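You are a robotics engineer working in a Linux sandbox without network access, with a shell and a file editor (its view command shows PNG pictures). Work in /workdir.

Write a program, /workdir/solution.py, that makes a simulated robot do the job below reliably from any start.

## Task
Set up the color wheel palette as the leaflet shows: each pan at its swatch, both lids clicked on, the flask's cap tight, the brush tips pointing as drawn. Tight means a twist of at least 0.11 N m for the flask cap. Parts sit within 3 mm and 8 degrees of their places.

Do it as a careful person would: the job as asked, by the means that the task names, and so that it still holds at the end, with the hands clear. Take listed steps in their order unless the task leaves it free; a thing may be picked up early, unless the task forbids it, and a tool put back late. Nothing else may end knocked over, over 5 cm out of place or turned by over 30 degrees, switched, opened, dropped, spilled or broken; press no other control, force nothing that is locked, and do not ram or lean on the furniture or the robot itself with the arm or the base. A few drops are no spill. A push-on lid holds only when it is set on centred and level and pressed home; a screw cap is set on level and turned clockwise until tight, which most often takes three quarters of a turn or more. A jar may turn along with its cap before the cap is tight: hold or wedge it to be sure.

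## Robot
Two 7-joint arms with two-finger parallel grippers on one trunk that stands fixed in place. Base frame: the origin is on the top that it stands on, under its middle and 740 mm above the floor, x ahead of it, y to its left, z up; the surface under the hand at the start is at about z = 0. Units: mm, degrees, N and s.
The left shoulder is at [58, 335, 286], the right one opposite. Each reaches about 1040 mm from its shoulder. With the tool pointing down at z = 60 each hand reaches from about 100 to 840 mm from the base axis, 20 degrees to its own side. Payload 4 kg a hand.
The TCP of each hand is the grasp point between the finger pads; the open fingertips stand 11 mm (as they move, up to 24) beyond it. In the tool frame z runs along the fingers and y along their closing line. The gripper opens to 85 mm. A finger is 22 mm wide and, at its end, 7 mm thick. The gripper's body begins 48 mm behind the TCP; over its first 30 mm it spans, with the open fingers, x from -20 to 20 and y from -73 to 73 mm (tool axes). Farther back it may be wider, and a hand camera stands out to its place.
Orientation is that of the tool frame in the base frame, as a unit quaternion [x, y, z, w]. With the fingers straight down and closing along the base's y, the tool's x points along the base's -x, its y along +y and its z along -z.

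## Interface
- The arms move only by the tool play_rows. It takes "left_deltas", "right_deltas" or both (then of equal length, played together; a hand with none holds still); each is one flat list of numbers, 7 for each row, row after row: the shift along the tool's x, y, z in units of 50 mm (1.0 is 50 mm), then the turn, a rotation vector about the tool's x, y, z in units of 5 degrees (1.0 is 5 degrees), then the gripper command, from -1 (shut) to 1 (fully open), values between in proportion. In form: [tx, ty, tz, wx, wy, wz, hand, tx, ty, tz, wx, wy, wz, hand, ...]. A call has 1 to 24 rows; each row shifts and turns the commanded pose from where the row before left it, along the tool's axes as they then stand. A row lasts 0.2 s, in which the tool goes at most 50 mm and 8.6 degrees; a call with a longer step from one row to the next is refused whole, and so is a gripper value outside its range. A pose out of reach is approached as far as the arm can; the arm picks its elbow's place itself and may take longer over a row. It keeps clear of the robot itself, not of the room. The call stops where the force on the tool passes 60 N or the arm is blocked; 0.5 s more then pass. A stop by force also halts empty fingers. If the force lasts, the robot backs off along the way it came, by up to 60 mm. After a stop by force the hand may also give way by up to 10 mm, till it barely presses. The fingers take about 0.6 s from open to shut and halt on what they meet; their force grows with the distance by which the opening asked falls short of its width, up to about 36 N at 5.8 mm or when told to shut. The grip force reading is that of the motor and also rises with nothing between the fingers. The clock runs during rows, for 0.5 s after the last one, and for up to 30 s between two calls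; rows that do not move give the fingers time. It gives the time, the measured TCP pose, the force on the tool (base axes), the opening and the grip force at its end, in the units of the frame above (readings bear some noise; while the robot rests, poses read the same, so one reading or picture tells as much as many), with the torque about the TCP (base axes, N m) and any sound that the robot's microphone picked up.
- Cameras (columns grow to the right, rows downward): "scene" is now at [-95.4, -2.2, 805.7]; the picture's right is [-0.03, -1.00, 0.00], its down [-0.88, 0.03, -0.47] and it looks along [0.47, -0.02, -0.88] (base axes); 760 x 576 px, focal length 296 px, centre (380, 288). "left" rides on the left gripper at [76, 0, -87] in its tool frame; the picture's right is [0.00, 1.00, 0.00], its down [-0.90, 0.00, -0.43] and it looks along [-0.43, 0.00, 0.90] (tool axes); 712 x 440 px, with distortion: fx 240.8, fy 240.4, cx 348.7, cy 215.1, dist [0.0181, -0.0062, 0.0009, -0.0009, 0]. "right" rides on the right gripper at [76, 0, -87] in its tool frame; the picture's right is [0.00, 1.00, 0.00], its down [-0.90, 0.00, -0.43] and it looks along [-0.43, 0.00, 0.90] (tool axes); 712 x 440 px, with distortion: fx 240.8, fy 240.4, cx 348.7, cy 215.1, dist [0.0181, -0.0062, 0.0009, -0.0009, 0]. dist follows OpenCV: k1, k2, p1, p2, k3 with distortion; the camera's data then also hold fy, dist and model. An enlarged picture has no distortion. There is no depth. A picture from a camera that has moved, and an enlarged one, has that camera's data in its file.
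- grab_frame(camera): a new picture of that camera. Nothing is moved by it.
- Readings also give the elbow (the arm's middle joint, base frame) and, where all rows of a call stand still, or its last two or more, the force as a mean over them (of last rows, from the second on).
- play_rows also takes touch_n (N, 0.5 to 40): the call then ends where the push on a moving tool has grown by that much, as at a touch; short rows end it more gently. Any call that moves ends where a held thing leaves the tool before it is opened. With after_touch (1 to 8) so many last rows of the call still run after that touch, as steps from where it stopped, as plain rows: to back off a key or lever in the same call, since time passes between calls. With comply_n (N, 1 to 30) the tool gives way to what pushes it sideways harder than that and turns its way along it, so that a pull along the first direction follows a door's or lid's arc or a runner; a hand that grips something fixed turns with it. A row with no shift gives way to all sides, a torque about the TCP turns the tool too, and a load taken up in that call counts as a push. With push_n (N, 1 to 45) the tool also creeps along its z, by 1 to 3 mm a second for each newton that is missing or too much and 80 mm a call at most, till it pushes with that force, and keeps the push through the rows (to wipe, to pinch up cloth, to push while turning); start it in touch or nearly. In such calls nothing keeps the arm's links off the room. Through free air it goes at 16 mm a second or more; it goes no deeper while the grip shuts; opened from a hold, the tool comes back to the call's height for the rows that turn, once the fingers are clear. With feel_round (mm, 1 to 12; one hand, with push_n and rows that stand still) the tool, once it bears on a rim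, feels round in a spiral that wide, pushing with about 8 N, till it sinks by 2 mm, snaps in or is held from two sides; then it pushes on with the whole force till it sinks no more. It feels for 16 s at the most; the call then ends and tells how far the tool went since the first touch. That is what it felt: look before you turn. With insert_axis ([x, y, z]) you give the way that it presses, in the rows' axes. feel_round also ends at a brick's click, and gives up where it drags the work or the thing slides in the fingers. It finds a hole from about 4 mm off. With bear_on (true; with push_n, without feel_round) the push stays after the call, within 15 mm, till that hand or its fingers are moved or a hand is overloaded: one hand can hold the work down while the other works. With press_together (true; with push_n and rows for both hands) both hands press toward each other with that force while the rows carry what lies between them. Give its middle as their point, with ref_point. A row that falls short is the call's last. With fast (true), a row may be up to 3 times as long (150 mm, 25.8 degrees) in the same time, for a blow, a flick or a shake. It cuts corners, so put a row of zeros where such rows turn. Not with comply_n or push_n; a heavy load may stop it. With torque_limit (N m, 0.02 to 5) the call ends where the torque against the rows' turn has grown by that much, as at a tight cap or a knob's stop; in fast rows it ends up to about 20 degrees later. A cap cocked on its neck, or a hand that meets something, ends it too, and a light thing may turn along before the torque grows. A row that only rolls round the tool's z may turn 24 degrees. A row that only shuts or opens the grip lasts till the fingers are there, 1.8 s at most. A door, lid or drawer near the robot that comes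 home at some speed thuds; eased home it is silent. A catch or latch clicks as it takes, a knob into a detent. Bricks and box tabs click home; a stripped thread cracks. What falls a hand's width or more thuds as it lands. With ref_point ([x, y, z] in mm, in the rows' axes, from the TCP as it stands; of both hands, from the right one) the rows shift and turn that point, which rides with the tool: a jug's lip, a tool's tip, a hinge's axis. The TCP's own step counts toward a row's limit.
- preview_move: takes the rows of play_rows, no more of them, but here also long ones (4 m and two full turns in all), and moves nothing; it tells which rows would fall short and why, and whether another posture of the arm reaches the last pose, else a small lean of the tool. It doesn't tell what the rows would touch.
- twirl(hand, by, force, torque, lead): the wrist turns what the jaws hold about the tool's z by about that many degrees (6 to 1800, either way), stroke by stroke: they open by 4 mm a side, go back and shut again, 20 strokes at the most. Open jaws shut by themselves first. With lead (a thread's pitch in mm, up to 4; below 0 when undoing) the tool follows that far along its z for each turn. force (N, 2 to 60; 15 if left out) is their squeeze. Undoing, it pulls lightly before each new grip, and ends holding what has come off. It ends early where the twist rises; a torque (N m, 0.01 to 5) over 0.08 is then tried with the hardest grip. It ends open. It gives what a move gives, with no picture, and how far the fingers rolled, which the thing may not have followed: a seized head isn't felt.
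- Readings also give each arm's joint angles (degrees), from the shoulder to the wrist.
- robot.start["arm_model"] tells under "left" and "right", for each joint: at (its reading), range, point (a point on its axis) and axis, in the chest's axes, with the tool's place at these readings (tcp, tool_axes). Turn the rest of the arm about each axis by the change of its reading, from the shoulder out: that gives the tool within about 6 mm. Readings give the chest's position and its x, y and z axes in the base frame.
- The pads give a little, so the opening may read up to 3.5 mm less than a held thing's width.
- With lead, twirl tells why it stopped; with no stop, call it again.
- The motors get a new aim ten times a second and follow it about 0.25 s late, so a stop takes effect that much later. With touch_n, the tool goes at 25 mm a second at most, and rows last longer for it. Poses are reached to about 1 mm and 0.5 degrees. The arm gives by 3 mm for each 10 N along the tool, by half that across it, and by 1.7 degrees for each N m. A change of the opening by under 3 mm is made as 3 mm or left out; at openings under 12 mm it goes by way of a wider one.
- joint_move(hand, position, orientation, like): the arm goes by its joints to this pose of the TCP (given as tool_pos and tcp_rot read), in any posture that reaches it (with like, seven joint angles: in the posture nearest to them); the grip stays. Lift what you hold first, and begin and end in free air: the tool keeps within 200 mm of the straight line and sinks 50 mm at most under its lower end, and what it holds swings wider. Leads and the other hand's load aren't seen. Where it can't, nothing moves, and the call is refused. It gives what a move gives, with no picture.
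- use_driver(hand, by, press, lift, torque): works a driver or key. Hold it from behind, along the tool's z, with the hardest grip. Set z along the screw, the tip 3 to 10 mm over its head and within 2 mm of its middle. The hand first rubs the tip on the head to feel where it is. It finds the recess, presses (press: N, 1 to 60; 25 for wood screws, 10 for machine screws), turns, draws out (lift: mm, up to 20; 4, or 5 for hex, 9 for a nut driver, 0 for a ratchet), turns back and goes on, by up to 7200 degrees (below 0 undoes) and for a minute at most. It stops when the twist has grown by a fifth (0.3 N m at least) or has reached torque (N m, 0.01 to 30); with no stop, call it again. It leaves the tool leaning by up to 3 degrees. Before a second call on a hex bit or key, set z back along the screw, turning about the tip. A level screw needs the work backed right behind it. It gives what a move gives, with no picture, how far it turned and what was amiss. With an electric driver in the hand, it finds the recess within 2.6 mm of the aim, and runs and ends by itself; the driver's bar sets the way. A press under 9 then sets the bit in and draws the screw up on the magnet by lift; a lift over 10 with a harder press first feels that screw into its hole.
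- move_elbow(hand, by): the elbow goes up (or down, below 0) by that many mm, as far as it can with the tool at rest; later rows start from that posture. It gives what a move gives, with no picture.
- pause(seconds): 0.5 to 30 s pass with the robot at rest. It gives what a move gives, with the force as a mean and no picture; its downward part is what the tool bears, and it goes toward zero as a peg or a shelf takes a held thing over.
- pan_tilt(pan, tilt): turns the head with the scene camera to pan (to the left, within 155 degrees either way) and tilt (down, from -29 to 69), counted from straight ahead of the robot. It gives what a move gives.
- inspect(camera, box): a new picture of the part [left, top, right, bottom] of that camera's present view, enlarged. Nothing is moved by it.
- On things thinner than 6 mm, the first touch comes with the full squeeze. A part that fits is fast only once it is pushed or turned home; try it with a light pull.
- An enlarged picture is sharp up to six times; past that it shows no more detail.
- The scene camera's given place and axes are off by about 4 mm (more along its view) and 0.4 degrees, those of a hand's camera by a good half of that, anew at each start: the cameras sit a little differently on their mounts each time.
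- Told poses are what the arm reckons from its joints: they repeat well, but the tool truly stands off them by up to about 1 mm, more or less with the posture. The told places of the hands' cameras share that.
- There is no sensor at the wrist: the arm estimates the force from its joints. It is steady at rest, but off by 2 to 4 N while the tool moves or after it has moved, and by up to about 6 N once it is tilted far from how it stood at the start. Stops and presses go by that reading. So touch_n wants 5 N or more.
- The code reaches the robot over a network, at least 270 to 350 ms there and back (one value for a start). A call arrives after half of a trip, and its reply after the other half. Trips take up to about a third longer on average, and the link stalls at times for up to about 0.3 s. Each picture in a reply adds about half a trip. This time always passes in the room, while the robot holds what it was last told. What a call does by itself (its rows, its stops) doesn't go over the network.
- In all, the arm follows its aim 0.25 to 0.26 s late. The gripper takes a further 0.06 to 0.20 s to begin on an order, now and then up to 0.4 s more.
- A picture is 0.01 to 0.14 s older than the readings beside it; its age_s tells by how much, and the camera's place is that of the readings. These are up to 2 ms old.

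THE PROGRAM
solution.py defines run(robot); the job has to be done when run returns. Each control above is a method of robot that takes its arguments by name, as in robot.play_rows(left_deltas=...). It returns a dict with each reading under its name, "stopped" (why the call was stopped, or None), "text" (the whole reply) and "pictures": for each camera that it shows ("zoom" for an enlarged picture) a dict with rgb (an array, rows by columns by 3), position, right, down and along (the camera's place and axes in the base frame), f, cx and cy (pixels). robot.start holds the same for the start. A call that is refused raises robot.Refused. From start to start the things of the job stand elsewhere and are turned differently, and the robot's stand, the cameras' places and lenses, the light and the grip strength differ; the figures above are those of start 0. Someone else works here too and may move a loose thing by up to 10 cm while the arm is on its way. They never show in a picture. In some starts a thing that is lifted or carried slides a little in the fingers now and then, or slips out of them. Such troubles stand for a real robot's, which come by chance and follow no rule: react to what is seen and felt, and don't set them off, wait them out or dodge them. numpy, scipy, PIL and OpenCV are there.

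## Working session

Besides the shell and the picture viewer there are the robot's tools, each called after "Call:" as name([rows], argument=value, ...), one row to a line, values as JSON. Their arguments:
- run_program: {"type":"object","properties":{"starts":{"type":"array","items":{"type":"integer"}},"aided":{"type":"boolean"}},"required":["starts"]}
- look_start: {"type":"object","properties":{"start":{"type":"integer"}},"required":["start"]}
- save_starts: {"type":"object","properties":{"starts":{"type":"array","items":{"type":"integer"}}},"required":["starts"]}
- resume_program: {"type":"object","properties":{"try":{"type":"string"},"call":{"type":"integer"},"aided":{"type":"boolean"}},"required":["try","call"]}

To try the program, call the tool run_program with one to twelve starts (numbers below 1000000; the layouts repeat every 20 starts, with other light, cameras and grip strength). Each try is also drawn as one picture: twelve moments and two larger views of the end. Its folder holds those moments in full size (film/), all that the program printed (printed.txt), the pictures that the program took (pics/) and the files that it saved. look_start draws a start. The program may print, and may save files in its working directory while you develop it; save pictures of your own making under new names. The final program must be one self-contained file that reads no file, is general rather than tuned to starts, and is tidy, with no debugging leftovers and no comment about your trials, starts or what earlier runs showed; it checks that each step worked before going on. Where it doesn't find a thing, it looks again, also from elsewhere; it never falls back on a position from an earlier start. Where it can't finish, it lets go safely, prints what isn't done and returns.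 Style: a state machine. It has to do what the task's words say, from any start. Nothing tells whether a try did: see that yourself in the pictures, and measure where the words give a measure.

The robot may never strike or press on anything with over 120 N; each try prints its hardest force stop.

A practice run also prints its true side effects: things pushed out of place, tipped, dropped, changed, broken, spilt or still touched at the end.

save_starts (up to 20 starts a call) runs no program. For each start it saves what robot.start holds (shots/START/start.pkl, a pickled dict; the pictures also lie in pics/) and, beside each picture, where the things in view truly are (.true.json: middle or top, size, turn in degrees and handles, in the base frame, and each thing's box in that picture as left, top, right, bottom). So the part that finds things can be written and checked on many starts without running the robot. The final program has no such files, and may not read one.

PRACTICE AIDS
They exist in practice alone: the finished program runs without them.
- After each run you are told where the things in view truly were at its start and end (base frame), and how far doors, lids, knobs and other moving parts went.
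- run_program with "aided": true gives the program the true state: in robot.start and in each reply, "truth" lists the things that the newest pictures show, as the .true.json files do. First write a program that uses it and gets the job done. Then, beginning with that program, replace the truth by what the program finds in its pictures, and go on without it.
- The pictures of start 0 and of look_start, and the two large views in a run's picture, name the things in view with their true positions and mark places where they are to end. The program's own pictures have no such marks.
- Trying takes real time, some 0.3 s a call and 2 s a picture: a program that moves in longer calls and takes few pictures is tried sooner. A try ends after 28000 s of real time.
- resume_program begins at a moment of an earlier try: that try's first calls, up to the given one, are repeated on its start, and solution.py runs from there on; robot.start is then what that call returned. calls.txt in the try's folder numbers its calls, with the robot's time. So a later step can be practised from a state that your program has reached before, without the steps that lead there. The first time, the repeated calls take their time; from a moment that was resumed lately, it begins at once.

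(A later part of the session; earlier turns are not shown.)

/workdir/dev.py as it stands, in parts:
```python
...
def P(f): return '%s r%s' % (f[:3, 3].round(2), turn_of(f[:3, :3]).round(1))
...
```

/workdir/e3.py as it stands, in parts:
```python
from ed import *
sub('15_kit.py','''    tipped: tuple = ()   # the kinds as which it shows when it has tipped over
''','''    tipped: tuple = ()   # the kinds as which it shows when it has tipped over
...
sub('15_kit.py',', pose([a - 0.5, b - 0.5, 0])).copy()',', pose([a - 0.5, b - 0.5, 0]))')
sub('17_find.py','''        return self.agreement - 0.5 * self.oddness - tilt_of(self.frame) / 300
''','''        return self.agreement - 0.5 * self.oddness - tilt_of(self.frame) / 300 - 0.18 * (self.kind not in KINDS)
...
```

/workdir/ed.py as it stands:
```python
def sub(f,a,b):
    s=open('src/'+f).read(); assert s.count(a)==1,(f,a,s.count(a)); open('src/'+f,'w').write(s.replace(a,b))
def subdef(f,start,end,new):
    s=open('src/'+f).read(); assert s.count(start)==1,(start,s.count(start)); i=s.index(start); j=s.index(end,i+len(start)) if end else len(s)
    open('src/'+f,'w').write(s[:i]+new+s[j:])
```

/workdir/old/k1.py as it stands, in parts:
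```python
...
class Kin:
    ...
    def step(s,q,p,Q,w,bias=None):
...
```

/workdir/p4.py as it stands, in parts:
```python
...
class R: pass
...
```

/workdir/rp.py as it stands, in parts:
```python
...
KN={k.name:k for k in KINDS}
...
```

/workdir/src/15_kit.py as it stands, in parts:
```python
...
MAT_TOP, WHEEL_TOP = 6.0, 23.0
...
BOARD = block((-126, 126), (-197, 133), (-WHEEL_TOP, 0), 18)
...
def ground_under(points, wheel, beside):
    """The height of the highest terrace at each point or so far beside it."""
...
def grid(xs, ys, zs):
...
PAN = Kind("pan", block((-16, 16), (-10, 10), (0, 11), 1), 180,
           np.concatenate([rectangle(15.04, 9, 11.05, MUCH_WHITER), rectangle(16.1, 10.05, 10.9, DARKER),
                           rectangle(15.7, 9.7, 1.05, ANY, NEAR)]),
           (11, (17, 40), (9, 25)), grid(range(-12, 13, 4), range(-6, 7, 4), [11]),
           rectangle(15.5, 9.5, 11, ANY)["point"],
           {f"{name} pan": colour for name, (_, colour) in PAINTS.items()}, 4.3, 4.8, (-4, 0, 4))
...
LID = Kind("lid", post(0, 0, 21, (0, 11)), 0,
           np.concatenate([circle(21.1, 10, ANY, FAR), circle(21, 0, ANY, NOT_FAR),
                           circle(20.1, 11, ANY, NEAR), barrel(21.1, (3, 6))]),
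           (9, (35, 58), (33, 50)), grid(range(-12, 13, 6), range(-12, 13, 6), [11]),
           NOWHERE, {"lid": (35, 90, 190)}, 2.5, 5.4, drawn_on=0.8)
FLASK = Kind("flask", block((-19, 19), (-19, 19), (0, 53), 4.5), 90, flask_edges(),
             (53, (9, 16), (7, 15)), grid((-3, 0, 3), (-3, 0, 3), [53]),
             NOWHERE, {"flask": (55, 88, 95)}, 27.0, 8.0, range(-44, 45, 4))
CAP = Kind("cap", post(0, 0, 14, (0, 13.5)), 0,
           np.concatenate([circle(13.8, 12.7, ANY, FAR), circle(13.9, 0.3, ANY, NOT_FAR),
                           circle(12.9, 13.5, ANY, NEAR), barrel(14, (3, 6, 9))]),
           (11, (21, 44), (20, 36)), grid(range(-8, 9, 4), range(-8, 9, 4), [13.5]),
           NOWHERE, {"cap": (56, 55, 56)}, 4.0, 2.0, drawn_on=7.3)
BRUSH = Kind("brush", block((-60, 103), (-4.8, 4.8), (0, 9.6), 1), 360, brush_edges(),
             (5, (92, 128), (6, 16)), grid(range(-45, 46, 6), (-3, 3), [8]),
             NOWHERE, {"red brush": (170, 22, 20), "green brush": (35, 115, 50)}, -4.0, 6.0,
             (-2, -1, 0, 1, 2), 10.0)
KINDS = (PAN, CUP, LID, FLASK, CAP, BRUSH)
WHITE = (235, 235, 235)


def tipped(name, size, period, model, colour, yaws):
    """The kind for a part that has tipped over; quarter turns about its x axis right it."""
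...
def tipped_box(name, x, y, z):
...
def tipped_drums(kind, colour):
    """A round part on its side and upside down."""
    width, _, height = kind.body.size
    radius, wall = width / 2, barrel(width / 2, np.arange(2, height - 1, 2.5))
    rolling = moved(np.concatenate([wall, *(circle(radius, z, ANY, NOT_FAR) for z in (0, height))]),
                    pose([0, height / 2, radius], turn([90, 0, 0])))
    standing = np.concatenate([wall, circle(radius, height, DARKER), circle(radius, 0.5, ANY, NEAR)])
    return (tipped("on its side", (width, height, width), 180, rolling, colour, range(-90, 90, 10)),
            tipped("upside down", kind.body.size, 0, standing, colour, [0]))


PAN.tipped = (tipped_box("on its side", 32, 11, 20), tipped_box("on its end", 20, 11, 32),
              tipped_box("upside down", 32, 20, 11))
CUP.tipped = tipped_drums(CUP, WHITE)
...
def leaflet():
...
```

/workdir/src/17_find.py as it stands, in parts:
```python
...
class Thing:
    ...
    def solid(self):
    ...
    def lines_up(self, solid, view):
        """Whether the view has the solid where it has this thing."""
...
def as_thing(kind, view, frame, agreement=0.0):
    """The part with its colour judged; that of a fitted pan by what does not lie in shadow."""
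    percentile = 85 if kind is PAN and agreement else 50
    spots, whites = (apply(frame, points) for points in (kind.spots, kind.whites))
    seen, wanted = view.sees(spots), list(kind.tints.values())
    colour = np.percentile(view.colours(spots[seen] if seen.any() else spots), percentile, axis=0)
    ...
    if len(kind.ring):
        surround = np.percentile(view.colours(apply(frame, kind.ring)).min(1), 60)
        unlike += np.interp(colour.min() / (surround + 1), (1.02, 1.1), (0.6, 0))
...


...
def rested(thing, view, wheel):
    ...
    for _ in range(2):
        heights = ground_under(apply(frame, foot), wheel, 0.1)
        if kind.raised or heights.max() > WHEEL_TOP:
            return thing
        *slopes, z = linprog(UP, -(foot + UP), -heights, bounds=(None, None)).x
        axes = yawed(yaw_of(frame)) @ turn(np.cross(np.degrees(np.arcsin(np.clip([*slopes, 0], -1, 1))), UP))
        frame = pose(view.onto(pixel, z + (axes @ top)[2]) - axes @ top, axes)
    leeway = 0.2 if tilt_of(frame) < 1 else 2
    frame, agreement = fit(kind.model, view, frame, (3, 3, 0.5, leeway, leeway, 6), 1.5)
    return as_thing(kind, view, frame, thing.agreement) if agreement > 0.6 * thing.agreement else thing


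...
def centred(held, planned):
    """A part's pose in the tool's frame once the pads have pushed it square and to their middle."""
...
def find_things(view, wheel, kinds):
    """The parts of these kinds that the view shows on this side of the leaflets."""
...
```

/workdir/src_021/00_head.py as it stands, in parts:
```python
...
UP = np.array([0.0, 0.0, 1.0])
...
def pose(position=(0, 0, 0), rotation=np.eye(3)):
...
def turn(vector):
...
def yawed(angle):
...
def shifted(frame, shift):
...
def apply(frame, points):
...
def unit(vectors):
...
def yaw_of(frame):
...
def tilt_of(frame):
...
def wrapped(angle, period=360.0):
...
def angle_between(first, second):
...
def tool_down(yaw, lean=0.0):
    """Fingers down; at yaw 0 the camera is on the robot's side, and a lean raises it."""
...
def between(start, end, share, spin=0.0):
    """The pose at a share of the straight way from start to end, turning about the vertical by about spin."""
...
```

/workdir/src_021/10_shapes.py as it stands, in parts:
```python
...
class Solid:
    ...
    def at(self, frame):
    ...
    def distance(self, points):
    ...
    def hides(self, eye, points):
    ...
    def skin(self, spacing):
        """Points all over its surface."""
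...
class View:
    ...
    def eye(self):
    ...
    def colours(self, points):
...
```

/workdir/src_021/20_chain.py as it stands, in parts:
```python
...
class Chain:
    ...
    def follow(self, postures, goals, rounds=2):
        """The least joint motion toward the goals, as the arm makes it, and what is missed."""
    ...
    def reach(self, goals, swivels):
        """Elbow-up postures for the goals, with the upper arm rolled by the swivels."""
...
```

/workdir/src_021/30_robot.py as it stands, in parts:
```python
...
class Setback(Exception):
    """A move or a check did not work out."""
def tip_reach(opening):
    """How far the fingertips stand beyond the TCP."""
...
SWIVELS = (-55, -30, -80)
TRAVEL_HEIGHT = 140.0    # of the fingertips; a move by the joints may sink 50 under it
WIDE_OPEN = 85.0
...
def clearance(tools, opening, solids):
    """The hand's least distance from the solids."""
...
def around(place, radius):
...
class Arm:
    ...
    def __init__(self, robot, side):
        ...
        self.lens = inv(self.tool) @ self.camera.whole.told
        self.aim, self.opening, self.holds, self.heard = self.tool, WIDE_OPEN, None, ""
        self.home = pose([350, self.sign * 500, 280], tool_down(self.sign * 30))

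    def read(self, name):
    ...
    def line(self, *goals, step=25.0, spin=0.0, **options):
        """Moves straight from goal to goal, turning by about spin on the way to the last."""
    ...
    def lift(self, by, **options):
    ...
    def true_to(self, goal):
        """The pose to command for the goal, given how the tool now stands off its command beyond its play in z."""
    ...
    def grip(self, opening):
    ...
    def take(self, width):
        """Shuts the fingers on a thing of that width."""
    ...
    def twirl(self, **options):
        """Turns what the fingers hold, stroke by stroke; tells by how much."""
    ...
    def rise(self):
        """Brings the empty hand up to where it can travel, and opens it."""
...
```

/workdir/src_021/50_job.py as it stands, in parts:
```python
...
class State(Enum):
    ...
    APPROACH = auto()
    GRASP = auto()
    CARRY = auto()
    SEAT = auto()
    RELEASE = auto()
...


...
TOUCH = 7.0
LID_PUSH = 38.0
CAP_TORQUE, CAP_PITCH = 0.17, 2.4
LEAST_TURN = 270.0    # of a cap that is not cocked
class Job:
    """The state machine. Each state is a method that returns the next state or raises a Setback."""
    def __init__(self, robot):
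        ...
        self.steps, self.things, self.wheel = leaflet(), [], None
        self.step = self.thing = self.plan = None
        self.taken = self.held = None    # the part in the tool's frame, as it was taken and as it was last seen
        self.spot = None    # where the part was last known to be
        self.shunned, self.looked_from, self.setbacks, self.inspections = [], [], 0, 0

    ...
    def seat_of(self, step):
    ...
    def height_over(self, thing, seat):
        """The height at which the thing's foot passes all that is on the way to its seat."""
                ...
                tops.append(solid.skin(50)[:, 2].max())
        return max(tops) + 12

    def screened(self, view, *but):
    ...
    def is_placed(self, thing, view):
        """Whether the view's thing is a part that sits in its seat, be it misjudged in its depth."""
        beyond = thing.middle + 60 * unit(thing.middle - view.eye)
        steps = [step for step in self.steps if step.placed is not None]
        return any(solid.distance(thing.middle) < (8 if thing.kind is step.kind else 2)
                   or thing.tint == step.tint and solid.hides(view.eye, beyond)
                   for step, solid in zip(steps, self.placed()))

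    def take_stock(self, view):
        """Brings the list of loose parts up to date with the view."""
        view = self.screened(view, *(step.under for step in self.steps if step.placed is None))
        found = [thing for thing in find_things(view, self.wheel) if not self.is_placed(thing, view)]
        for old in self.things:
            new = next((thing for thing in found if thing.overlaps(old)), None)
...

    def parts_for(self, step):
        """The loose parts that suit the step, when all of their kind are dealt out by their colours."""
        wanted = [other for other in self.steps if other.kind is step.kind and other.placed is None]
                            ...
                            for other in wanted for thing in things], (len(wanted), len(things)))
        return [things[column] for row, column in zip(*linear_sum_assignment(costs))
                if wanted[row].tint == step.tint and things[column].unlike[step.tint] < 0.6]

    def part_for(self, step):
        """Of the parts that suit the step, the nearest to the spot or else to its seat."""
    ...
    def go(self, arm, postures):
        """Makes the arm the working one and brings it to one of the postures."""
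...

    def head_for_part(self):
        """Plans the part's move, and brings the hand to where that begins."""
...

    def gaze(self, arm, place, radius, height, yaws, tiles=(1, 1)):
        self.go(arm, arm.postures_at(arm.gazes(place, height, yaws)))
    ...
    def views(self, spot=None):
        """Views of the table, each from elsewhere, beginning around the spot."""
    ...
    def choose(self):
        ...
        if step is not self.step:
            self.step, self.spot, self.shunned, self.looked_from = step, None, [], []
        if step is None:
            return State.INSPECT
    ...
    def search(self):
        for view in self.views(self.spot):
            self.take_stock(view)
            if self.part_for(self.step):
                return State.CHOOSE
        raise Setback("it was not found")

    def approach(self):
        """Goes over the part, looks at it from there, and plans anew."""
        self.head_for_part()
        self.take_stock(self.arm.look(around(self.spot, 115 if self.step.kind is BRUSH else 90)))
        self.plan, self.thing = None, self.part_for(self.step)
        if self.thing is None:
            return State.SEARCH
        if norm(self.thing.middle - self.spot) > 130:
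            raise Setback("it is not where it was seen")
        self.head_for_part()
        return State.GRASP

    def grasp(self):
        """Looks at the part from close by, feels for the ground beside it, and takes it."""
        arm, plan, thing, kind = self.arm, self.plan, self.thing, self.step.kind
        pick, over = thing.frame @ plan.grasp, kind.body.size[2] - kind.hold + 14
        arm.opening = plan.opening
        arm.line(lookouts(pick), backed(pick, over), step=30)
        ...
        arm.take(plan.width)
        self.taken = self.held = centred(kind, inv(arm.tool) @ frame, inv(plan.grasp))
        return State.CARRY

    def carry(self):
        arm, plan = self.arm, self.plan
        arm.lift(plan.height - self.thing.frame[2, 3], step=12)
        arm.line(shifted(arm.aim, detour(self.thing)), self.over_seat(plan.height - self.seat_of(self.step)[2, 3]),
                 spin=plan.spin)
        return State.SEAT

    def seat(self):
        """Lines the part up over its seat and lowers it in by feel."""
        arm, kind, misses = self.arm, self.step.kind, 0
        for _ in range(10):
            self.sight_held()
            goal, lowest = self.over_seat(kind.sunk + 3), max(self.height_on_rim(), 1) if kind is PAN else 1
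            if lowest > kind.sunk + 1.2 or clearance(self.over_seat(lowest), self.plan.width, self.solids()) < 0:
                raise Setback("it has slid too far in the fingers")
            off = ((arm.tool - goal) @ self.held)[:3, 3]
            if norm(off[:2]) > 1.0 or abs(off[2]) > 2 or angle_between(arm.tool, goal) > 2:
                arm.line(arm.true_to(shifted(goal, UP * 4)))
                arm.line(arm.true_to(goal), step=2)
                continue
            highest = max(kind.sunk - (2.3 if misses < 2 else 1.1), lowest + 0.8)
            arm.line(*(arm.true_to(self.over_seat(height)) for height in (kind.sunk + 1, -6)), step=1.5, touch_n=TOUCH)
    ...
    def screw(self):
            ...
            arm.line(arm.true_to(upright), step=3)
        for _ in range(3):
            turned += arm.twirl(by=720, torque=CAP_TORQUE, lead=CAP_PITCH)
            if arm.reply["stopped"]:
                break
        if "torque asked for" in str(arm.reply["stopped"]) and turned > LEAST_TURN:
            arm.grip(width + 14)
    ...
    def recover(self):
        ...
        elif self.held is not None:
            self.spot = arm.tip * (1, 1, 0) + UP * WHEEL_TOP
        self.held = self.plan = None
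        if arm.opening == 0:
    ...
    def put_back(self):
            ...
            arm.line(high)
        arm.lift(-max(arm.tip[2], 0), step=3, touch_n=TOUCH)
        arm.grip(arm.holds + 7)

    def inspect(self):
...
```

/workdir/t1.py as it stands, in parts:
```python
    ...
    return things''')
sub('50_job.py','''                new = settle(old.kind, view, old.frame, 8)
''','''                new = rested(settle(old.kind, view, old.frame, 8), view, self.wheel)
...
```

```bash
cd /workdir && cat > src/40_plan.py <<'E'


# ------------------------------------------------------------------ planning a move

@dataclass
class Plan:
    arm: Arm
    grasp: np.ndarray      # the tool in the part's frame
    width: float           # of the part, between the pads
    opening: float         # of the fingers on their way to it
    posture: np.ndarray    # of the arm where it looks at the part
    seat: np.ndarray       # where the part goes
    twist: np.ndarray      # the part in that seat's frame
    spin: float            # the turn about the vertical on the way there
    height: float          # of the part's foot on that way


LEANS = (0, 10, 20, 30, 40, 50, -10, -20, -30)
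TUMBLES = {55: -35, -35: 55}    # the leans of the tool between which it gives a tipped part a quarter turn
ASIDES = {PAN: (0, -4, 4, -8, 8), BRUSH: (0, -7, 7, -14, 14)}


def backed(tools, height):
    """The tool drawn back along its own axis by the given height."""
    return shifted(tools, tools[..., :3, 2] / tools[..., 2:3, 2] * np.asarray(height)[..., None])


def lookouts(tools):
    return backed(tools, TRAVEL_HEIGHT + 24 - tools[..., 2, 3])


def detour(thing):
    """The shift ahead that first takes a lifted part out from beside a shoulder."""
    x, y, _ = thing.middle
    return np.array([max(240 - x, 0) * (abs(y) > 280), 0, 0])


def grasps(thing, wheel, face):
    """The ways to take a part by its sides: the tool on it, its width, a cost, and how it is turned over.

    face: the way in which a tipped part's top points, or zero if that is not known.
    """
    kind, size, found = thing.kind, thing.kind.body.size, []
    for yaw, lean, aside in itertools.product(range(0, 360, 180 if kind is BRUSH else 90 if kind.period else 20),
                                              LEANS if kind in KINDS else (0, *TUMBLES), ASIDES.get(kind, [0])):
        width, axes = size[0 if yaw % 180 == 90 else 1], tool_down(yaw, lean)
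        corners = grid((-11, 11), np.outer((-1, 1), (width / 2, width / 2 + 11)).ravel(), [0]) @ axes.T
        dip = -corners[:, 2].min()
        highest = 4 if kind is BRUSH else size[2] - 2 + 0.3 * dip
        tip = yawed(yaw) @ [aside, 0, min(kind.hold + max(dip - 1, 0), highest)]
        corners = apply(thing.frame, corners + tip)
        extra = max((ground_under(corners, wheel, 2) + 1.3 - corners[:, 2]).max(), 0) / thing.frame[2, 2]
        cost = (abs(lean) * (3 if kind in (CAP, BRUSH) else 0.8 if lean > 0 else 1.2) + 12 * (width > size[1])
                + 5 * (extra + abs(aside)))
        over = np.eye(4)
        if lean in TUMBLES:
            quarter = tool_down(yaw, TUMBLES[lean]) @ axes.T
            over = pose(UP * size[1] / 2 - quarter @ UP * size[2] / 2, quarter)
            cost -= 200
            if width != size[0] or (quarter @ thing.frame[:3, :3].T @ face)[2] < -0.5:
                continue
        if tip[2] + extra <= highest:
            found.append((pose(tip + UP * extra - axes[:, 2] * tip_reach(width), axes), width, cost, over))
    return found


def presses(thing):
    """The ways to set the shut fingertips on a part's top, in the form of its grasps."""
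    top = apply(thing.frame, UP * thing.kind.body.size[2])
    return [(inv(thing.frame) @ pose(top, tool_down(yaw, lean)) @ pose(-UP * tip_reach(0)), 0, abs(lean), np.eye(4))
            for yaw in range(0, 360, 30) for lean in (0, 20, -20)]


def room_for(thing, frames, solids):
    """The part's least distance from the solids at each of the frames."""
    points = apply(frames, thing.kind.body.skin(8))
    return np.min([solid.distance(points).min(-1) for solid in solids], axis=0)


def free_spots(thing, wheel, solids):
    """Seats on the mat, the roomiest and nearest first, each with the turns in which the part has room there."""
    places = apply(wheel, grid(range(-100, 61, 20), range(-340, 281, 20), [MAT_TOP - WHEEL_TOP]))
    merits = (np.min([np.minimum(solid.distance(places), 60) for solid in solids], axis=0)
              - 0.04 * norm(places - thing.middle, axis=1))
    twists = pose(rotation=yawed(np.arange(0, 360, 30)))
    for _ in range(4):
        place = places[np.argmax(merits)]
        merits[norm(places - place, axis=1) < 50] = -np.inf
        yield pose(place), twists[room_for(thing, pose(place) @ twists, solids) > 10]


def drag_ends(thing, wheel, solids):
    """Where a part could be drawn to without going over an edge, the roomiest first."""
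    ends, ways = (np.array([shifted(thing.frame, shift) for shift in around(0, length)]) for length in (25, 8))
    grounds = ground_under(np.vstack([ends[:, :3, 3], thing.middle]), wheel, 0)
    rooms = room_for(thing, ends, solids) + 3 * room_for(thing, ways, solids) - np.abs(grounds[:-1] - grounds[-1])
    return ends[np.argsort(-rooms)[:3]]


def plan_move(arms, thing, ways, seat, twists, height, solids, shunned):
    """The easiest way to bring the thing to the seat, in one of the twists, with its foot at the height; or None."""
    if not len(ways) or not len(twists):
        return None
    holds, widths, hold_costs, overs = map(np.array, zip(*ways))
    options = []
    for arm in arms:
        if arm.sign * thing.frame[1, 3] < -220:
            continue
        chain = arm.chain
        hold, swivel = np.indices((len(holds), len(SWIVELS))).reshape(2, -1)
        picks = thing.frame @ holds[hold]
        postures, missed = chain.reach(picks, np.take(SWIVELS, swivel))
        looking, missed_there = chain.follow(postures, lookouts(picks), 5)
        slack = np.minimum(chain.slack(postures), chain.slack(looking))
        good = np.flatnonzero((np.maximum(missed, missed_there) < 1) & (slack > 4))
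        if not len(good):
            continue
        pick, twist, long_way = grid(good, range(len(twists)), range(2)).astype(int).T
        turned = twists[twist] @ overs[hold[pick]]
        places = seat @ turned @ holds[hold[pick]]
        spins = wrapped(yaw_of(places @ inv(picks[pick])))
        spins -= 360 * np.sign(spins) * long_way
        useful = np.abs(spins) < (270 if len(twists) <= 4 else 130)
        pick, turned, places, spins = (each[useful] for each in (pick, turned, places, spins))
        starts = shifted(picks[pick], UP * (height - thing.frame[2, 3]) + detour(thing))
        ends = shifted(places, UP * (height - seat[2, 3]))
        moving, slack = postures[pick], slack[pick]
        for goals in (*(shifted(starts, -share * detour(thing)) for share in (1, 0.66, 0.33)),
                      *(between(starts, ends, share, spins) for share in np.linspace(0, 1, 13)), places):
            moving, missed = chain.follow(moving, goals, 3)
            slack = np.minimum(slack, np.where(missed < 3, chain.slack(moving), -1))
        costs = (hold_costs[hold[pick]] + 1.2 * np.maximum(20 - slack, 0) + 0.04 * np.abs(spins)
                 + 0.02 * np.abs(looking[pick] - arm.read("joint angles")).max(1) + 2 * (swivel[pick] > 0)
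                 + 20 * (arm.sign * (thing.frame[1, 3] - seat[1, 3]) < 0))
        for other, tool in shunned:
            alike = (15 * (other is arm) * (angle_between(picks, tool) < 25)
                     + 10 * (np.abs(picks[:, :3, 1] @ tool[:3, 1]) > 0.85))
            costs += (alike * (norm((picks - tool)[:, :3, 3], axis=1) < 30))[pick]
        options += [(costs[n], Plan(arm, holds[hold[pick[n]]], widths[hold[pick[n]]], 0, looking[pick[n]],
                                    seat, turned[n], spins[n], height), starts[n], ends[n])
                    for n in np.flatnonzero(slack > 4)]
    return roomiest(sorted(options, key=lambda option: option[0]), thing, solids)


def roomiest(options, thing, solids):
    """Of the options in the order of their cost, the best when the room for the hand counts too."""
    known = {}

    def room(tool, opening):
        key = (np.round(tool, 2) + 0).tobytes(), opening
        if key not in known:
            known[key] = clearance(tool, opening, solids)
        return known[key]

    best, least = None, np.inf
    for cost, plan, start, end in options:
        if cost >= least:
            break
        pick, place = thing.frame @ plan.grasp, plan.seat @ plan.twist @ plan.grasp
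        plan.opening = plan.width + (14 if room(pick, plan.width + 14) > 3 else 8)
        rooms = np.array([room(pick, plan.opening), room(place, plan.width + 7), room(lookouts(pick), WIDE_OPEN) - 5])
        cost += 6 * np.maximum(4 - rooms, 0).sum()
        if cost < least and rooms.min() > 0.3:
            way = [*(shifted(start, -share * detour(thing)) for share in (1, 0.5)),
                   *between(start, end, np.linspace(0, 1, 7), plan.spin)]
            if clearance(way, plan.width, solids) > 0.3:
                best, least = plan, cost
    return best
E
cat > e4.py <<'E'
from ed import *
sub('17_find.py','.min(1), 60)','.min(1), 72)')
sub('17_find.py','''        if kind.raised or heights.max() > WHEEL_TOP:
            return thing
        *slopes, z = linprog(UP, -(foot + UP), -heights, bounds=(None, None)).x
        axes = yawed(yaw_of(frame)) @ turn(np.cross(np.degrees(np.arcsin(np.clip([*slopes, 0], -1, 1))), UP))
''','''        sunk = WHEEL_TOP - apply(frame, foot)[:, 2].min()
        if kind.raised or heights.max() > WHEEL_TOP and sunk < 1:
            break
        if heights.max() > WHEEL_TOP:
            axes, z = frame[:3, :3], frame[2, 3] + sunk
        else:
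            *slopes, z = linprog(UP, -(foot + UP), -heights, bounds=(None, None)).x
            axes = yawed(yaw_of(frame)) @ turn(np.cross(np.degrees(np.arcsin(np.clip([*slopes, 0], -1, 1))), UP))
''')
sub('17_find.py','''    leeway = 0.2 if tilt_of(frame) < 1 else 2
''','''    if frame is thing.frame:
        return thing
    leeway = 0.2 if tilt_of(frame) < 1 else 2
''')
J='50_job.py'
sub(J,'''    GRASP = auto()
    CARRY = auto()
''','''    DRAG = auto()
    GRASP = auto()
    CARRY = auto()
    LAY = auto()
''')
sub(J,'''        self.step = self.thing = self.plan = None
''','''        self.step = self.thing = self.plan = None
        self.aim = State.SEAT    # what the plan is for: to seat the part, to lay it aside, or to drag it
        self.face = np.zeros(3)    # the way in which the part's top points, if that is known of a tipped one
''')
sub(J,'''        return max(tops) + 12
''','''        return max(tops) + (12 if thing.kind in KINDS else 27)
''')
sub(J,'''        beyond = thing.middle + 60 * unit(thing.middle - view.eye)
''','')
sub(J,'solid.hides(view.eye, beyond)','thing.lines_up(solid, view)')
sub(J,'''        found = [thing for thing in find_things(view, self.wheel) if not self.is_placed(thing, view)]
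''','''        kinds = KINDS + (self.step.kind.tipped if self.looked_from and self.step else ())
        found = [thing for thing in find_things(view, self.wheel, kinds) if not self.is_placed(thing, view)]
''')
sub(J,'''        return [things[column] for row, column in zip(*linear_sum_assignment(costs))
                if wanted[row].tint == step.tint and things[column].unlike[step.tint] < 0.6]
''','''        return ([things[column] for row, column in zip(*linear_sum_assignment(costs))
                 if wanted[row].tint == step.tint and things[column].unlike[step.tint] < 0.6]
                or [thing for thing in self.things if thing.kind in step.kind.tipped])
''')
sub(J,'''"""The loose parts that suit the step, when all of their kind are dealt out by their colours."""''','''"""The loose parts that suit the step when all of their kind are dealt out by colour, or else the tipped ones."""''')
subdef(J,'    def head_for_part(self):','    def gaze(','''    def errands(self, thing, solids):
        """What may be done with the part, best first: the aim, the ways to take it, a seat, the twists, a height."""
        kind, ways = thing.kind, grasps(thing, self.wheel, self.face)
        if kind in KINDS:
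            seat, twists = self.seat_of(self.step), pose(rotation=yawed(np.arange(0, 360, kind.period or 30)))
            yield State.SEAT, ways, seat, twists, self.height_over(thing, seat)
        for seat, twists in free_spots(thing, self.wheel, solids):
            yield State.LAY, ways, seat, twists, self.height_over(thing, seat)
        for end in drag_ends(thing, self.wheel, solids) if kind is not FLASK else ():
            yield State.DRAG, presses(thing), end, pose()[None], end[2, 3]

    def head_for_part(self):
        """Plans the part's move, and brings the hand to where that begins."""
        thing, solids = self.thing, self.solids(self.thing)
        self.spot = thing.middle
        if thing.kind.name == UPSIDE_DOWN:
            self.face = -UP
        for self.aim, *errand in self.errands(thing, solids):
            self.plan = plan = plan_move(self.arms, thing, *errand, solids, self.shunned)
            if plan is not None:
                break
        else:
            raise Setback("no hand can get at it")
        if (plan.arm is not self.arm or np.abs(plan.posture - plan.arm.read("joint angles")).max() > 12
                or norm((lookouts(thing.frame @ plan.grasp) - plan.arm.tool)[:3, 3]) > 30):
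            self.go(plan.arm, plan.posture[None])

''')
sub(J,'''            self.step, self.spot, self.shunned, self.looked_from = step, None, [], []
''','''            self.step, self.spot, self.face, self.shunned, self.looked_from = step, None, np.zeros(3), [], []
''')
sub(J,'''        for view in self.views(self.spot):
            self.take_stock(view)
            if self.part_for(self.step):
                return State.CHOOSE
''','''        """Looks for the part; a tipped one counts from the second view on."""
        for count, view in enumerate(self.views(self.spot)):
            self.take_stock(view)
            if any(count or thing.kind in KINDS for thing in self.parts_for(self.step)):
                return State.CHOOSE
''')
sub(J,'''        self.head_for_part()
        return State.GRASP
''','''        self.head_for_part()
        return State.DRAG if self.aim is State.DRAG else State.GRASP

    def drag(self):
        """Draws a part that the fingers cannot get at into the open, with their tips on it."""
        arm, plan, thing = self.arm, self.plan, self.thing
        press = thing.frame @ plan.grasp
        arm.opening = 0
        arm.line(lookouts(press), backed(press, 8), step=30)
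        if not arm.line(arm.true_to(backed(press, -thing.kind.body.size[2])), step=2, touch_n=TOUCH):
            raise Setback("the fingers did not meet it")
        arm.line(shifted(arm.aim, (plan.seat - thing.frame)[:3, 3]), step=3, push_n=DRAG_PUSH)
        self.things.remove(thing)
        return self.leave_aside("it is drawn into the open")
''')
sub(J,'''self.arm, self.plan, self.thing, self.step.kind
        pick, over''','''self.arm, self.plan, self.thing, self.thing.kind
        pick, over''')
sub(J,'centred(kind, inv','centred(inv')
subdef(J,'    def carry(self):','    def seat(self):','''    def carry(self):
        arm, plan = self.arm, self.plan
        over = shifted(plan.seat, UP * (plan.height - plan.seat[2, 3])) @ plan.twist @ inv(self.held)
        arm.lift(plan.height - self.thing.frame[2, 3], step=12)
        arm.line(shifted(arm.aim, detour(self.thing)), over, spin=plan.spin)
        return self.aim

    def lay(self):
        """Sets the part down on a free spot, where it can be taken in a better way."""
        self.face = (self.plan.seat @ self.plan.twist @ inv(self.thing.frame))[:3, :3] @ self.face
        self.set_down()
        return self.leave_aside("it is laid aside" if self.thing.kind in KINDS else "it is turned over or laid aside")

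    def leave_aside(self, report):
        """Takes the hand off a part that is to be found and taken anew."""
        self.spot, self.held, self.plan = self.plan.seat[:3, 3], None, None
        self.count(self.aim, report)
        self.arm.rise()
        return State.SEARCH

''')
sub(J,'''            self.spot = arm.tip * (1, 1, 0) + UP * WHEEL_TOP
        self.held = self.plan = None''','''            self.spot, self.face = arm.tip * (1, 1, 0) + UP * WHEEL_TOP, np.zeros(3)
        self.held = self.plan = None''')
sub(J,'''        arm.lift(-max(arm.tip[2], 0), step=3, touch_n=TOUCH)
        arm.grip(arm.holds + 7)
''','''        self.set_down()

    def set_down(self):
        arm = self.arm
        arm.lift(-max(arm.tip[2], 0), step=3, touch_n=TOUCH)
        arm.grip(arm.holds + 7)
''')
sub(J,'LID_PUSH = 38.0\n','DRAG_PUSH, LID_PUSH = 8.0, 38.0\n')
sub(J,'''        for _ in range(3):
            turned += arm.twirl(by=720, torque=CAP_TORQUE, lead=CAP_PITCH)
            if arm.reply["stopped"]:
                break
''','''        start = arm.tool[2, 3]
        for _ in range(3):
            turned += arm.twirl(by=720, torque=CAP_TORQUE, lead=CAP_PITCH)
            if arm.reply["stopped"] or arm.tool[2, 3] > start - CAP_PITCH / 3:
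                break
''')
sub('15_kit.py','WHITE = (235, 235, 235)\n','WHITE, UPSIDE_DOWN = (235, 235, 235), "upside down"\n')
s=open('src/15_kit.py').read().replace('tipped("upside down"','tipped(UPSIDE_DOWN').replace('tipped_box("upside down"','tipped_box(UPSIDE_DOWN'); open('src/15_kit.py','w').write(s)
s=open('src/50_job.py').read().replace('self.aim','self.errand'); open('src/50_job.py','w').write(s)
E
python e4.py; ./mk.sh; cat p5.py | head -50
```

```text
import p4,rp,sys
from rp import *
import multiprocessing as mp
def hard(a):
    kn,seed=a; rng=np.random.default_rng(seed)
    W=pose([rng.choice([290,340]),rng.choice([-77,-27,23,73,123]),23])
    S=leaflet(); c=[s for s in S if s.kind.name==kn]; st=c[rng.integers(len(c))]; k=st.kind
    seat=lambda s: W@(s.under.seat@s.seat if s.under else s.seat)
    placed=[s.kind.body.at(seat(s)) for s in S[:S.index(st)]]
    fixed=TRUNK+[s.at(W) for s in FIXTURES]
    while 1:
        p=rng.uniform([50,-530],[230,530]); d=norm(np.abs(p)-[58,335])
        th=Thing(k,pose([*p,float(ground_under(np.array([*p,0.]),W))],yawed(rng.uniform(0,360))),1,{},0.2)
        if 90<d<190 and BOARD.at(W).distance(th.solid.skin(4)).min()>15: break
    try: plan_move(p4.arms,th,seat(st),W,max(50,seat(st)[2,3]+20,75*(k is not PAN)),fixed+placed,[])
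    except Setback as e: return (p.round(),round(float(yaw_of(th.frame))),round(d),st.name)
if __name__=='__main__':
    for sw in eval(sys.argv[1]):
        rp.SWIVELS=sw
        with mp.Pool() as P:
            for kn in sys.argv[2:]:
                o=[x for x in P.map(hard,[(kn,s) for s in range(200)]) if x]; print(sw,kn,len(o),*[f'{x[0].astype(int)}{x[1]}' for x in o[:12]])
```

```bash
cd /workdir && sed -n 1,12p p4.py | cut -c1-200; cat > p6.py <<'E'
import p4,rp,sys,collections,time
from rp import *
import multiprocessing as mp
def hard(a):
    kn,seed=a; rng=np.random.default_rng(seed)
    W=pose([rng.choice([290,340]),rng.choice([-77,-27,23,73,123]),23])
    S=leaflet(); up=KN[kn.split(':')[0]]; c=[s for s in S if s.kind is up]; st=c[rng.integers(len(c))]
    k=up.tipped[int(kn.split(':')[1])] if ':' in kn else up
    job=Job.__new__(Job); job.arms=p4.arms; job.steps=S; job.wheel=W; job.step=st; job.face=np.zeros(3)
    for s in S[:S.index(st)]: s.placed=s.under.seat@s.seat if s.under else s.seat
    spots=[(x,y) for x in (-100,-38,24,86) for y in (172,224,276)]; rng.shuffle(spots)
    T=lambda k,x,y: Thing(k,W@pose([x,y,-17]),1,{},.2)
    job.things=[T(PAN,*p) for p in spots[:max(11-S.index(st),0)]]+[T(FLASK,43,-243),T(CAP,40,-310),T(LID,-40,-250),T(LID,-30,-320)][:max(0,min(4,18-S.index(st)))]
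    while 1:
        p=apply(W,[*rng.uniform([-125,-30] if up is PAN else [-125,-360],[110,300] if up is PAN else [110,60]),0])*(1,1,0)
        f=pose(p,yawed(rng.uniform(0,360))); sk=k.body.at(f).skin(3); g=ground_under(sk,W,0)
        g=np.minimum(g,23)
        if np.ptp(g)>0: continue
        th=Thing(k,shifted(f,UP*g[0]),1,{},0.2)
        if min(s.distance(th.solid.skin(3)).min() for s in job.solids() if s.size!=BOARD.size)>1: break
    if k.name==UPSIDE_DOWN: job.face=-UP
    elif ':' in kn and seed%2: job.face=th.frame[:3,1]
    t=time.process_time(); sol=job.solids()
    for e,*rest in job.errands(th,sol):
        pl=plan_move(job.arms,th,*rest,sol,[])
        if pl: return 'wheel' if g[0]>20 else 'mat',e.name+('+' if tilt_of(pl.twist)>45 else ''),time.process_time()-t
    return 'wheel' if g[0]>20 else 'mat','none',time.process_time()-t
if __name__=='__main__':
    with mp.Pool() as P:
        for kn in sys.argv[2:]:
            o=P.map(hard,[(kn,s) for s in range(int(sys.argv[1]))],2)
            print(kn,sorted(collections.Counter(x[:2] for x in o).items()),'t %.1f max %.1f'%(np.mean([x[2] for x in o]),max(x[2] for x in o)))
E
time OMP_NUM_THREADS=1 python p6.py 100 pan:0 pan:2 cup:0 cup:1 pan cup lid cap brush
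```

```text
from rp import *
import time, multiprocessing as mp
class R: pass
rb=R(); rb.start=pickle.load(open('shots/0/start.pkl','rb')); arms=[Arm(rb,s) for s in ('left','right')]
def one(a):
    kn,mode,seed=a; rng=np.random.default_rng(seed)
    W=pose([rng.choice([290,340]),rng.choice([-77,-27,23,73,123]),23])
    S=leaflet(); c=[s for s in S if s.kind.name==kn]; st=c[rng.integers(len(c))]; k=st.kind
    seat=lambda s: W@(s.under.seat@s.seat if s.under else s.seat)
    placed=[s.kind.body.at(seat(s)) for s in S[:S.index(st)]]
    fixed=TRUNK+[s.at(W) for s in FIXTURES]
    def put(k,p): return Thing(k,pose([*p,float(ground_under(np.array([*p,0.]),W))],yawed(rng.uniform(0,360))),1,{},0.2)
pan:0 [(('mat', 'DRAG'), 9), (('mat', 'LAY'), 5), (('mat', 'LAY+'), 18), (('mat', 'none'), 68)] t 0.9 max 1.4
pan:2 [(('mat', 'DRAG'), 12), (('mat', 'LAY'), 18), (('mat', 'none'), 70)] t 1.0 max 1.4
cup:0 [(('mat', 'DRAG'), 13), (('mat', 'LAY'), 35), (('mat', 'LAY+'), 52)] t 0.3 max 3.0
cup:1 [(('mat', 'DRAG'), 53), (('mat', 'LAY'), 1), (('mat', 'LAY+'), 37), (('mat', 'none'), 9)] t 0.6 max 2.1
pan [(('mat', 'DRAG'), 4), (('mat', 'SEAT'), 26), (('mat', 'none'), 70)] t 1.0 max 1.4
cup [(('mat', 'DRAG'), 45), (('mat', 'SEAT'), 48), (('mat', 'none'), 7)] t 0.7 max 1.8
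lid [(('mat', 'DRAG'), 2), (('mat', 'SEAT'), 20), (('mat', 'none'), 78)] t 1.1 max 1.5
cap [(('mat', 'SEAT'), 39), (('mat', 'none'), 61)] t 1.0 max 1.5
brush [(('mat', 'DRAG'), 38), (('mat', 'none'), 62)] t 0.9 max 1.6
real	6m31.214s
user	12m43.214s
sys	0m3.471s
```

```bash
cd /workdir && sed -i 's/ground_under(sk,W,0)/ground_under(sk,W,0.1)/' p6.py && python - <<'E'
from ed import *
sub('40_plan.py','thing.middle]), wheel, 0)','thing.middle]), wheel, 0.1)')
E
time OMP_NUM_THREADS=1 python p6.py 80 pan:0 pan:2 cup:0 cup:1 pan cup lid cap brush
```

```text
pan:0 [(('mat', 'DRAG'), 9), (('mat', 'LAY'), 4), (('mat', 'LAY+'), 20), (('wheel', 'DRAG'), 2), (('wheel', 'LAY'), 7), (('wheel', 'LAY+'), 38)] t 0.2 max 1.0
pan:2 [(('mat', 'DRAG'), 4), (('mat', 'LAY'), 4), (('mat', 'LAY+'), 27), (('wheel', 'DRAG'), 3), (('wheel', 'LAY'), 31), (('wheel', 'LAY+'), 11)] t 0.2 max 1.2
cup:0 [(('mat', 'DRAG'), 1), (('mat', 'LAY'), 17), (('mat', 'LAY+'), 18), (('wheel', 'LAY'), 8), (('wheel', 'LAY+'), 36)] t 0.1 max 0.3
cup:1 [(('mat', 'LAY'), 1), (('mat', 'LAY+'), 31), (('wheel', 'LAY+'), 48)] t 0.3 max 0.7
pan [(('mat', 'SEAT'), 35), (('wheel', 'SEAT'), 45)] t 0.3 max 1.1
cup [(('mat', 'SEAT'), 32), (('wheel', 'SEAT'), 48)] t 0.8 max 1.1
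lid [(('mat', 'SEAT'), 43), (('wheel', 'DRAG'), 1), (('wheel', 'SEAT'), 36)] t 0.8 max 9.0
cap [(('mat', 'SEAT'), 55), (('wheel', 'DRAG'), 1), (('wheel', 'SEAT'), 24)] t 1.0 max 13.6
brush [(('mat', 'DRAG'), 4), (('mat', 'LAY'), 1), (('mat', 'SEAT'), 72), (('wheel', 'DRAG'), 2), (('wheel', 'SEAT'), 1)] t 0.2 max 2.6
real	2m47.244s
user	5m17.282s
sys	0m10.545s
```

```bash
cd /workdir && cat > p7.py <<'E'
import p4,rp,sys,collections,time
from rp import *
import multiprocessing as mp
def hard(a):
    kn,wx,wy,x,y=a
    W=pose([wx,wy,23]); S=leaflet(); up=KN[kn]; k=up.tipped[0]
    job=Job.__new__(Job); job.arms=p4.arms; job.steps=S; job.wheel=W; job.step=S[0]; job.things=[]
    out=''
    for yaw in range(0,360,30):
        th=Thing(k,W@pose([x,y,-17],yawed(yaw-90)),1,{},.2); job.face=th.frame[:3,1]; sol=job.solids()
        e,*rest=next(job.errands(th,sol)); pl=plan_move(job.arms,th,*rest,sol,[])
        out+=' .' if pl is None else ' #' if tilt_of(pl.twist)>45 else ' -'
    return a,out
if __name__=='__main__':
    with mp.Pool() as P:
        A=[(kn,wx,wy,x,y) for kn in ('pan','cup') for wx,wy in ((290,-77),(340,123)) for x in (-100,-20,60) for y in (200,270,-270)]
        print('face yaw 0..330')
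        for a,o in P.map(hard,A): print('%-32s'%(a,),o)
E
time OMP_NUM_THREADS=1 python p7.py
```

```text
face yaw 0..330
('pan', 290, -77, -100, 200)      # # - - - # # - # # # #
('pan', 290, -77, -100, 270)      # - - - - - # - - # # #
('pan', 290, -77, -100, -270)     . . . . . . . . . . . .
('pan', 290, -77, -20, 200)       # - # - - - # - # # # #
('pan', 290, -77, -20, 270)       # # # # - - # - # # # #
('pan', 290, -77, -20, -270)      . # # . . . . . . . # .
('pan', 290, -77, 60, 200)        - - - # - - # # # # # -
('pan', 290, -77, 60, 270)        - - # # - - # # # # # -
('pan', 290, -77, 60, -270)       - - # # # - - - # # - -
('pan', 340, 123, -100, 200)      . . . . . . . . . . . .
('pan', 340, 123, -100, 270)      . . . . . . . . . . . .
('pan', 340, 123, -100, -270)     # # # # # - # - - - # #
('pan', 340, 123, -20, 200)       # - # # # - - - - # # #
('pan', 340, 123, -20, 270)       # # # # # - - - - # # #
('pan', 340, 123, -20, -270)      # # # # # - # - - # # -
('pan', 340, 123, 60, 200)        - - - # # - - - # # # -
('pan', 340, 123, 60, 270)        - - # # # - - - # # # -
('pan', 340, 123, 60, -270)       - - # # # # # - # # - -
('cup', 290, -77, -100, 200)      # # - - - # # - # # # #
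('cup', 290, -77, -100, 270)      # - - - - - # - - # # #
('cup', 290, -77, -100, -270)     . . . . . . . . . . . .
('cup', 290, -77, -20, 200)       # # # - - - # - # # # #
('cup', 290, -77, -20, 270)       # # # # - - # - # # # #
('cup', 290, -77, -20, -270)      . # # . . . . . . # # #
('cup', 290, -77, 60, 200)        - - # # - # # # # # # -
('cup', 290, -77, 60, 270)        - - # # - - # # # # # -
('cup', 290, -77, 60, -270)       - - # # # - - - # # # -
('cup', 340, 123, -100, 200)      . . . . . . . . . . . .
('cup', 340, 123, -100, 270)      . . . . . . . . . . . .
('cup', 340, 123, -100, -270)     # # # # # - # - - - # #
('cup', 340, 123, -20, 200)       # # # # # - - - - # # #
('cup', 340, 123, -20, 270)       # # # # # - - - - # # #
('cup', 340, 123, -20, -270)      # # # # # - # - - # # #
('cup', 340, 123, 60, 200)        - - # # # - - - # # # -
('cup', 340, 123, 60, 270)        - - # # # - - - # # # -
('cup', 340, 123, 60, -270)       - - # # # # # # # # # -
real	0m14.725s
user	0m27.268s
sys	0m0.343s
```

```bash
cd /workdir && cat > e5.py <<'E'
from ed import *
P='40_plan.py'; J='50_job.py'
subdef(P,'def detour(thing):','def presses(','''def detour(places):
    """The shift ahead that first takes a part lifted at such a place out from beside a shoulder."""
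    return np.multiply.outer(np.maximum(240 - places[..., 0], 0) * (abs(places[..., 1]) > 280), [1, 0, 0])


def grasps(thing, wheel, leans=LEANS):
    """The ways to take a part by its sides: the tool on it, its width, a cost, and how it is turned over."""
    kind, size, found = thing.kind, thing.kind.body.size, []
    for yaw, lean, aside in itertools.product(range(0, 360, 180 if kind is BRUSH else 90 if kind.period else 20),
                                              leans, ASIDES.get(kind, [0])):
        width, axes = size[0 if yaw % 180 == 90 else 1], tool_down(yaw, lean)
        corners = grid((-11, 11), np.outer((-1, 1), (width / 2, width / 2 + 11)).ravel(), [0]) @ axes.T
        dip = -corners[:, 2].min()
        highest = 4 if kind is BRUSH else size[2] - 2 + 0.3 * dip
        tip = yawed(yaw) @ [aside, 0, min(kind.hold + max(dip - 1, 0), highest)]
        corners = apply(thing.frame, corners + tip)
        extra = max((ground_under(corners, wheel, 2) + 1.3 - corners[:, 2]).max(), 0) / thing.frame[2, 2]
        if tip[2] + extra <= highest:
            cost = (abs(lean) * (3 if kind in (CAP, BRUSH) else 0.8 if lean > 0 else 1.2) + 12 * (width > size[1])
                    + 5 * (extra + abs(aside)))
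            found.append((pose(tip + UP * extra - axes[:, 2] * tip_reach(width), axes), width, cost, np.eye(4)))
    return found


def tumbles(thing, wheel, face):
    """The grasps with which the tool, by leaning over, gives a tipped part a quarter turn that does not lower its face."""
    (length, across, height), found = thing.kind.body.size, []
    for lean, angle in ((55, -90), (-35, 90)):
        for hold, width, cost, _ in grasps(thing, wheel, [lean]):
            quarter = turn(angle * hold[:3, 1])
            if width == length and (quarter @ thing.frame[:3, :3].T @ face)[2] > -0.5:
                found.append((hold, width, cost, pose(UP * across / 2 - quarter @ UP * height / 2, quarter)))
    return found


''')
subdef(P,'def free_spots(','def drag_ends(','''def free_spots(thing, wheel, solids, yaws):
    """Seats on the mat, the roomiest and handiest first, each with those of the yaws in which the part has room."""
    places = apply(wheel, grid(range(-100, 61, 20), range(-340, 281, 20), [MAT_TOP - WHEEL_TOP]))
    merits = (np.min([np.minimum(solid.distance(places), 55) for solid in solids], axis=0)
              - 0.04 * norm(places - thing.middle, axis=1) - 0.1 * abs(places[:, 0] - 300) - detour(places)[:, 0])
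    twists = pose(rotation=yawed(yaws))
    for _ in range(4):
        place = places[np.argmax(merits)]
        merits[norm(places - place, axis=1) < 50] = -np.inf
        yield pose(place), twists[room_for(thing, pose(place) @ twists, solids) > 10]


''')
sub(P,'''TUMBLES = {55: -35, -35: 55}    # the leans of the tool between which it gives a tipped part a quarter turn
''','')
for f in (P,J):
    s=open('src/'+f).read().replace('detour(thing)','detour(thing.middle)').replace('detour(self.thing)','detour(self.thing.middle)'); open('src/'+f,'w').write(s)
s=open('inj.py').read().replace('detour(self.thing)','detour(self.thing.middle)'); open('inj.py','w').write(s)
subdef(J,'    def errands(self','    def head_for_part','''    def errands(self, thing, solids):
        """What may be done with the part, best first: the errand, the ways to take it, a seat, the twists, a height."""
        kind, ways, yaws = thing.kind, grasps(thing, self.wheel), np.arange(0, 360, 30)
        if kind in KINDS:
            seat, twists = self.seat_of(self.step), pose(rotation=yawed(np.arange(0, 360, kind.period or 30)))
            yield State.SEAT, ways, seat, twists, self.height_over(thing, seat)
        else:
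            for seat, twists in free_spots(thing, self.wheel, solids, yaws):
                yield State.LAY, tumbles(thing, self.wheel, self.face), seat, twists, self.height_over(thing, seat) + 15
            yaws = np.array([0, 20]) + 180 * (thing.frame[:3, 1] @ self.face > 0.5)    # handiest to turn it over from
        for seat, twists in free_spots(thing, self.wheel, solids, yaws):
            yield State.LAY, ways, seat, twists, self.height_over(thing, seat)
        for end in drag_ends(thing, self.wheel, solids) if kind is not FLASK else ():
            yield State.DRAG, presses(thing), end, pose()[None], end[2, 3]

''')
sub(J,'max(tops) + (12 if thing.kind in KINDS else 27)','max(tops) + 12')
E
python e5.py; ./mk.sh; cat > p8.py <<'E'
# whole righting sequences in the planner alone
import p4,rp,sys,collections,time
from rp import *
import multiprocessing as mp
def hard(a):
    kn,seed=a; rng=np.random.default_rng(seed)
    W=pose([rng.choice([290,340]),rng.choice([-77,-27,23,73,123]),23])
    S=leaflet(); up=KN[kn]; c=[s for s in S if s.kind is up]; st=c[rng.integers(len(c))]
    k=up.tipped[-(seed%2)]
    job=Job.__new__(Job); job.arms=p4.arms; job.steps=S; job.wheel=W; job.step=st; job.face=np.zeros(3)
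    for s in S[:S.index(st)]: s.placed=s.under.seat@s.seat if s.under else s.seat
    spots=[(x,y) for x in (-100,-38,24,86) for y in (172,224,276)]; rng.shuffle(spots)
    T=lambda k,x,y: Thing(k,W@pose([x,y,-17]),1,{},.2)
    job.things=[T(PAN,*p) for p in spots[:max(11-S.index(st),0)]]+[T(FLASK,43,-243),T(CAP,40,-310),T(LID,-40,-250),T(LID,-30,-320)][:max(0,min(4,18-S.index(st)))]
    while 1:
        p=apply(W,[*rng.uniform([-125,-30] if up is PAN else [-125,-360],[110,300] if up is PAN else [110,60]),0])*(1,1,0)
        f=pose(p,yawed(rng.uniform(0,360))); sk=k.body.at(f).skin(3); g=np.minimum(ground_under(sk,W,0.1),23)
        if np.ptp(g)>0: continue
        th=Thing(k,shifted(f,UP*g[0]),1,{},0.2)
        if min(s.distance(th.solid.skin(3)).min() for s in job.solids() if s.size!=BOARD.size)>1: break
    true=-UP if k.name==UPSIDE_DOWN else th.frame[:3,1]; out=''; sol=job.solids()
    for n in range(9):
        if th.kind.name==UPSIDE_DOWN: job.face=-UP
        for e,*rest in job.errands(th,sol):
            pl=plan_move(job.arms,th,*rest,sol,[])
            if pl: break
        else: return out+'X'
        end=pl.seat@pl.twist; R=(end@inv(th.frame))[:3,:3]; job.face=R@job.face; true=R@true
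        out+='D' if e is State.DRAG else 'T' if tilt_of(pl.twist)>45 else 'l'
        if true[2]>.9: return out
        if out[-1]=='T':
            ax=(end@pl.grasp)[:3,1]; k=up.tipped[-1] if true[2]<-.9 else up.tipped[0]
            end=pose(pl.seat[:3,3],np.column_stack([ax,np.cross(UP,ax),UP]))
        th=Thing(k,end,1,{},.2)
    return out+'?'
if __name__=='__main__':
    with mp.Pool() as P:
        for kn in sys.argv[2:]:
            o=P.map(hard,[(kn,s) for s in range(int(sys.argv[1]))],2)
            print(kn,collections.Counter(o).most_common())
E
time OMP_NUM_THREADS=1 python p8.py 160 pan cup
```

```text
pan [('T', 36), ('lTT', 31), ('TTT', 22), ('TT', 19), ('TlT', 13), ('TTlT', 10), ('lTlT', 7), ('Tllllllll?', 6), ('lTTT', 4), ('lTlllllll?', 3), ('DlTT', 3), ('TTlllllll?', 2), ('TlTllllll?', 1), ('DTTT', 1), ('DTlllllll?', 1), ('lT', 1)]
cup [('TT', 45), ('T', 32), ('TlT', 24), ('TTT', 23), ('Tllllllll?', 11), ('lTTT', 10), ('lT', 7), ('TTlT', 3), ('TTlllllll?', 3), ('lllllllll?', 2)]
real	1m36.847s
user	3m2.511s
sys	0m3.031s
```

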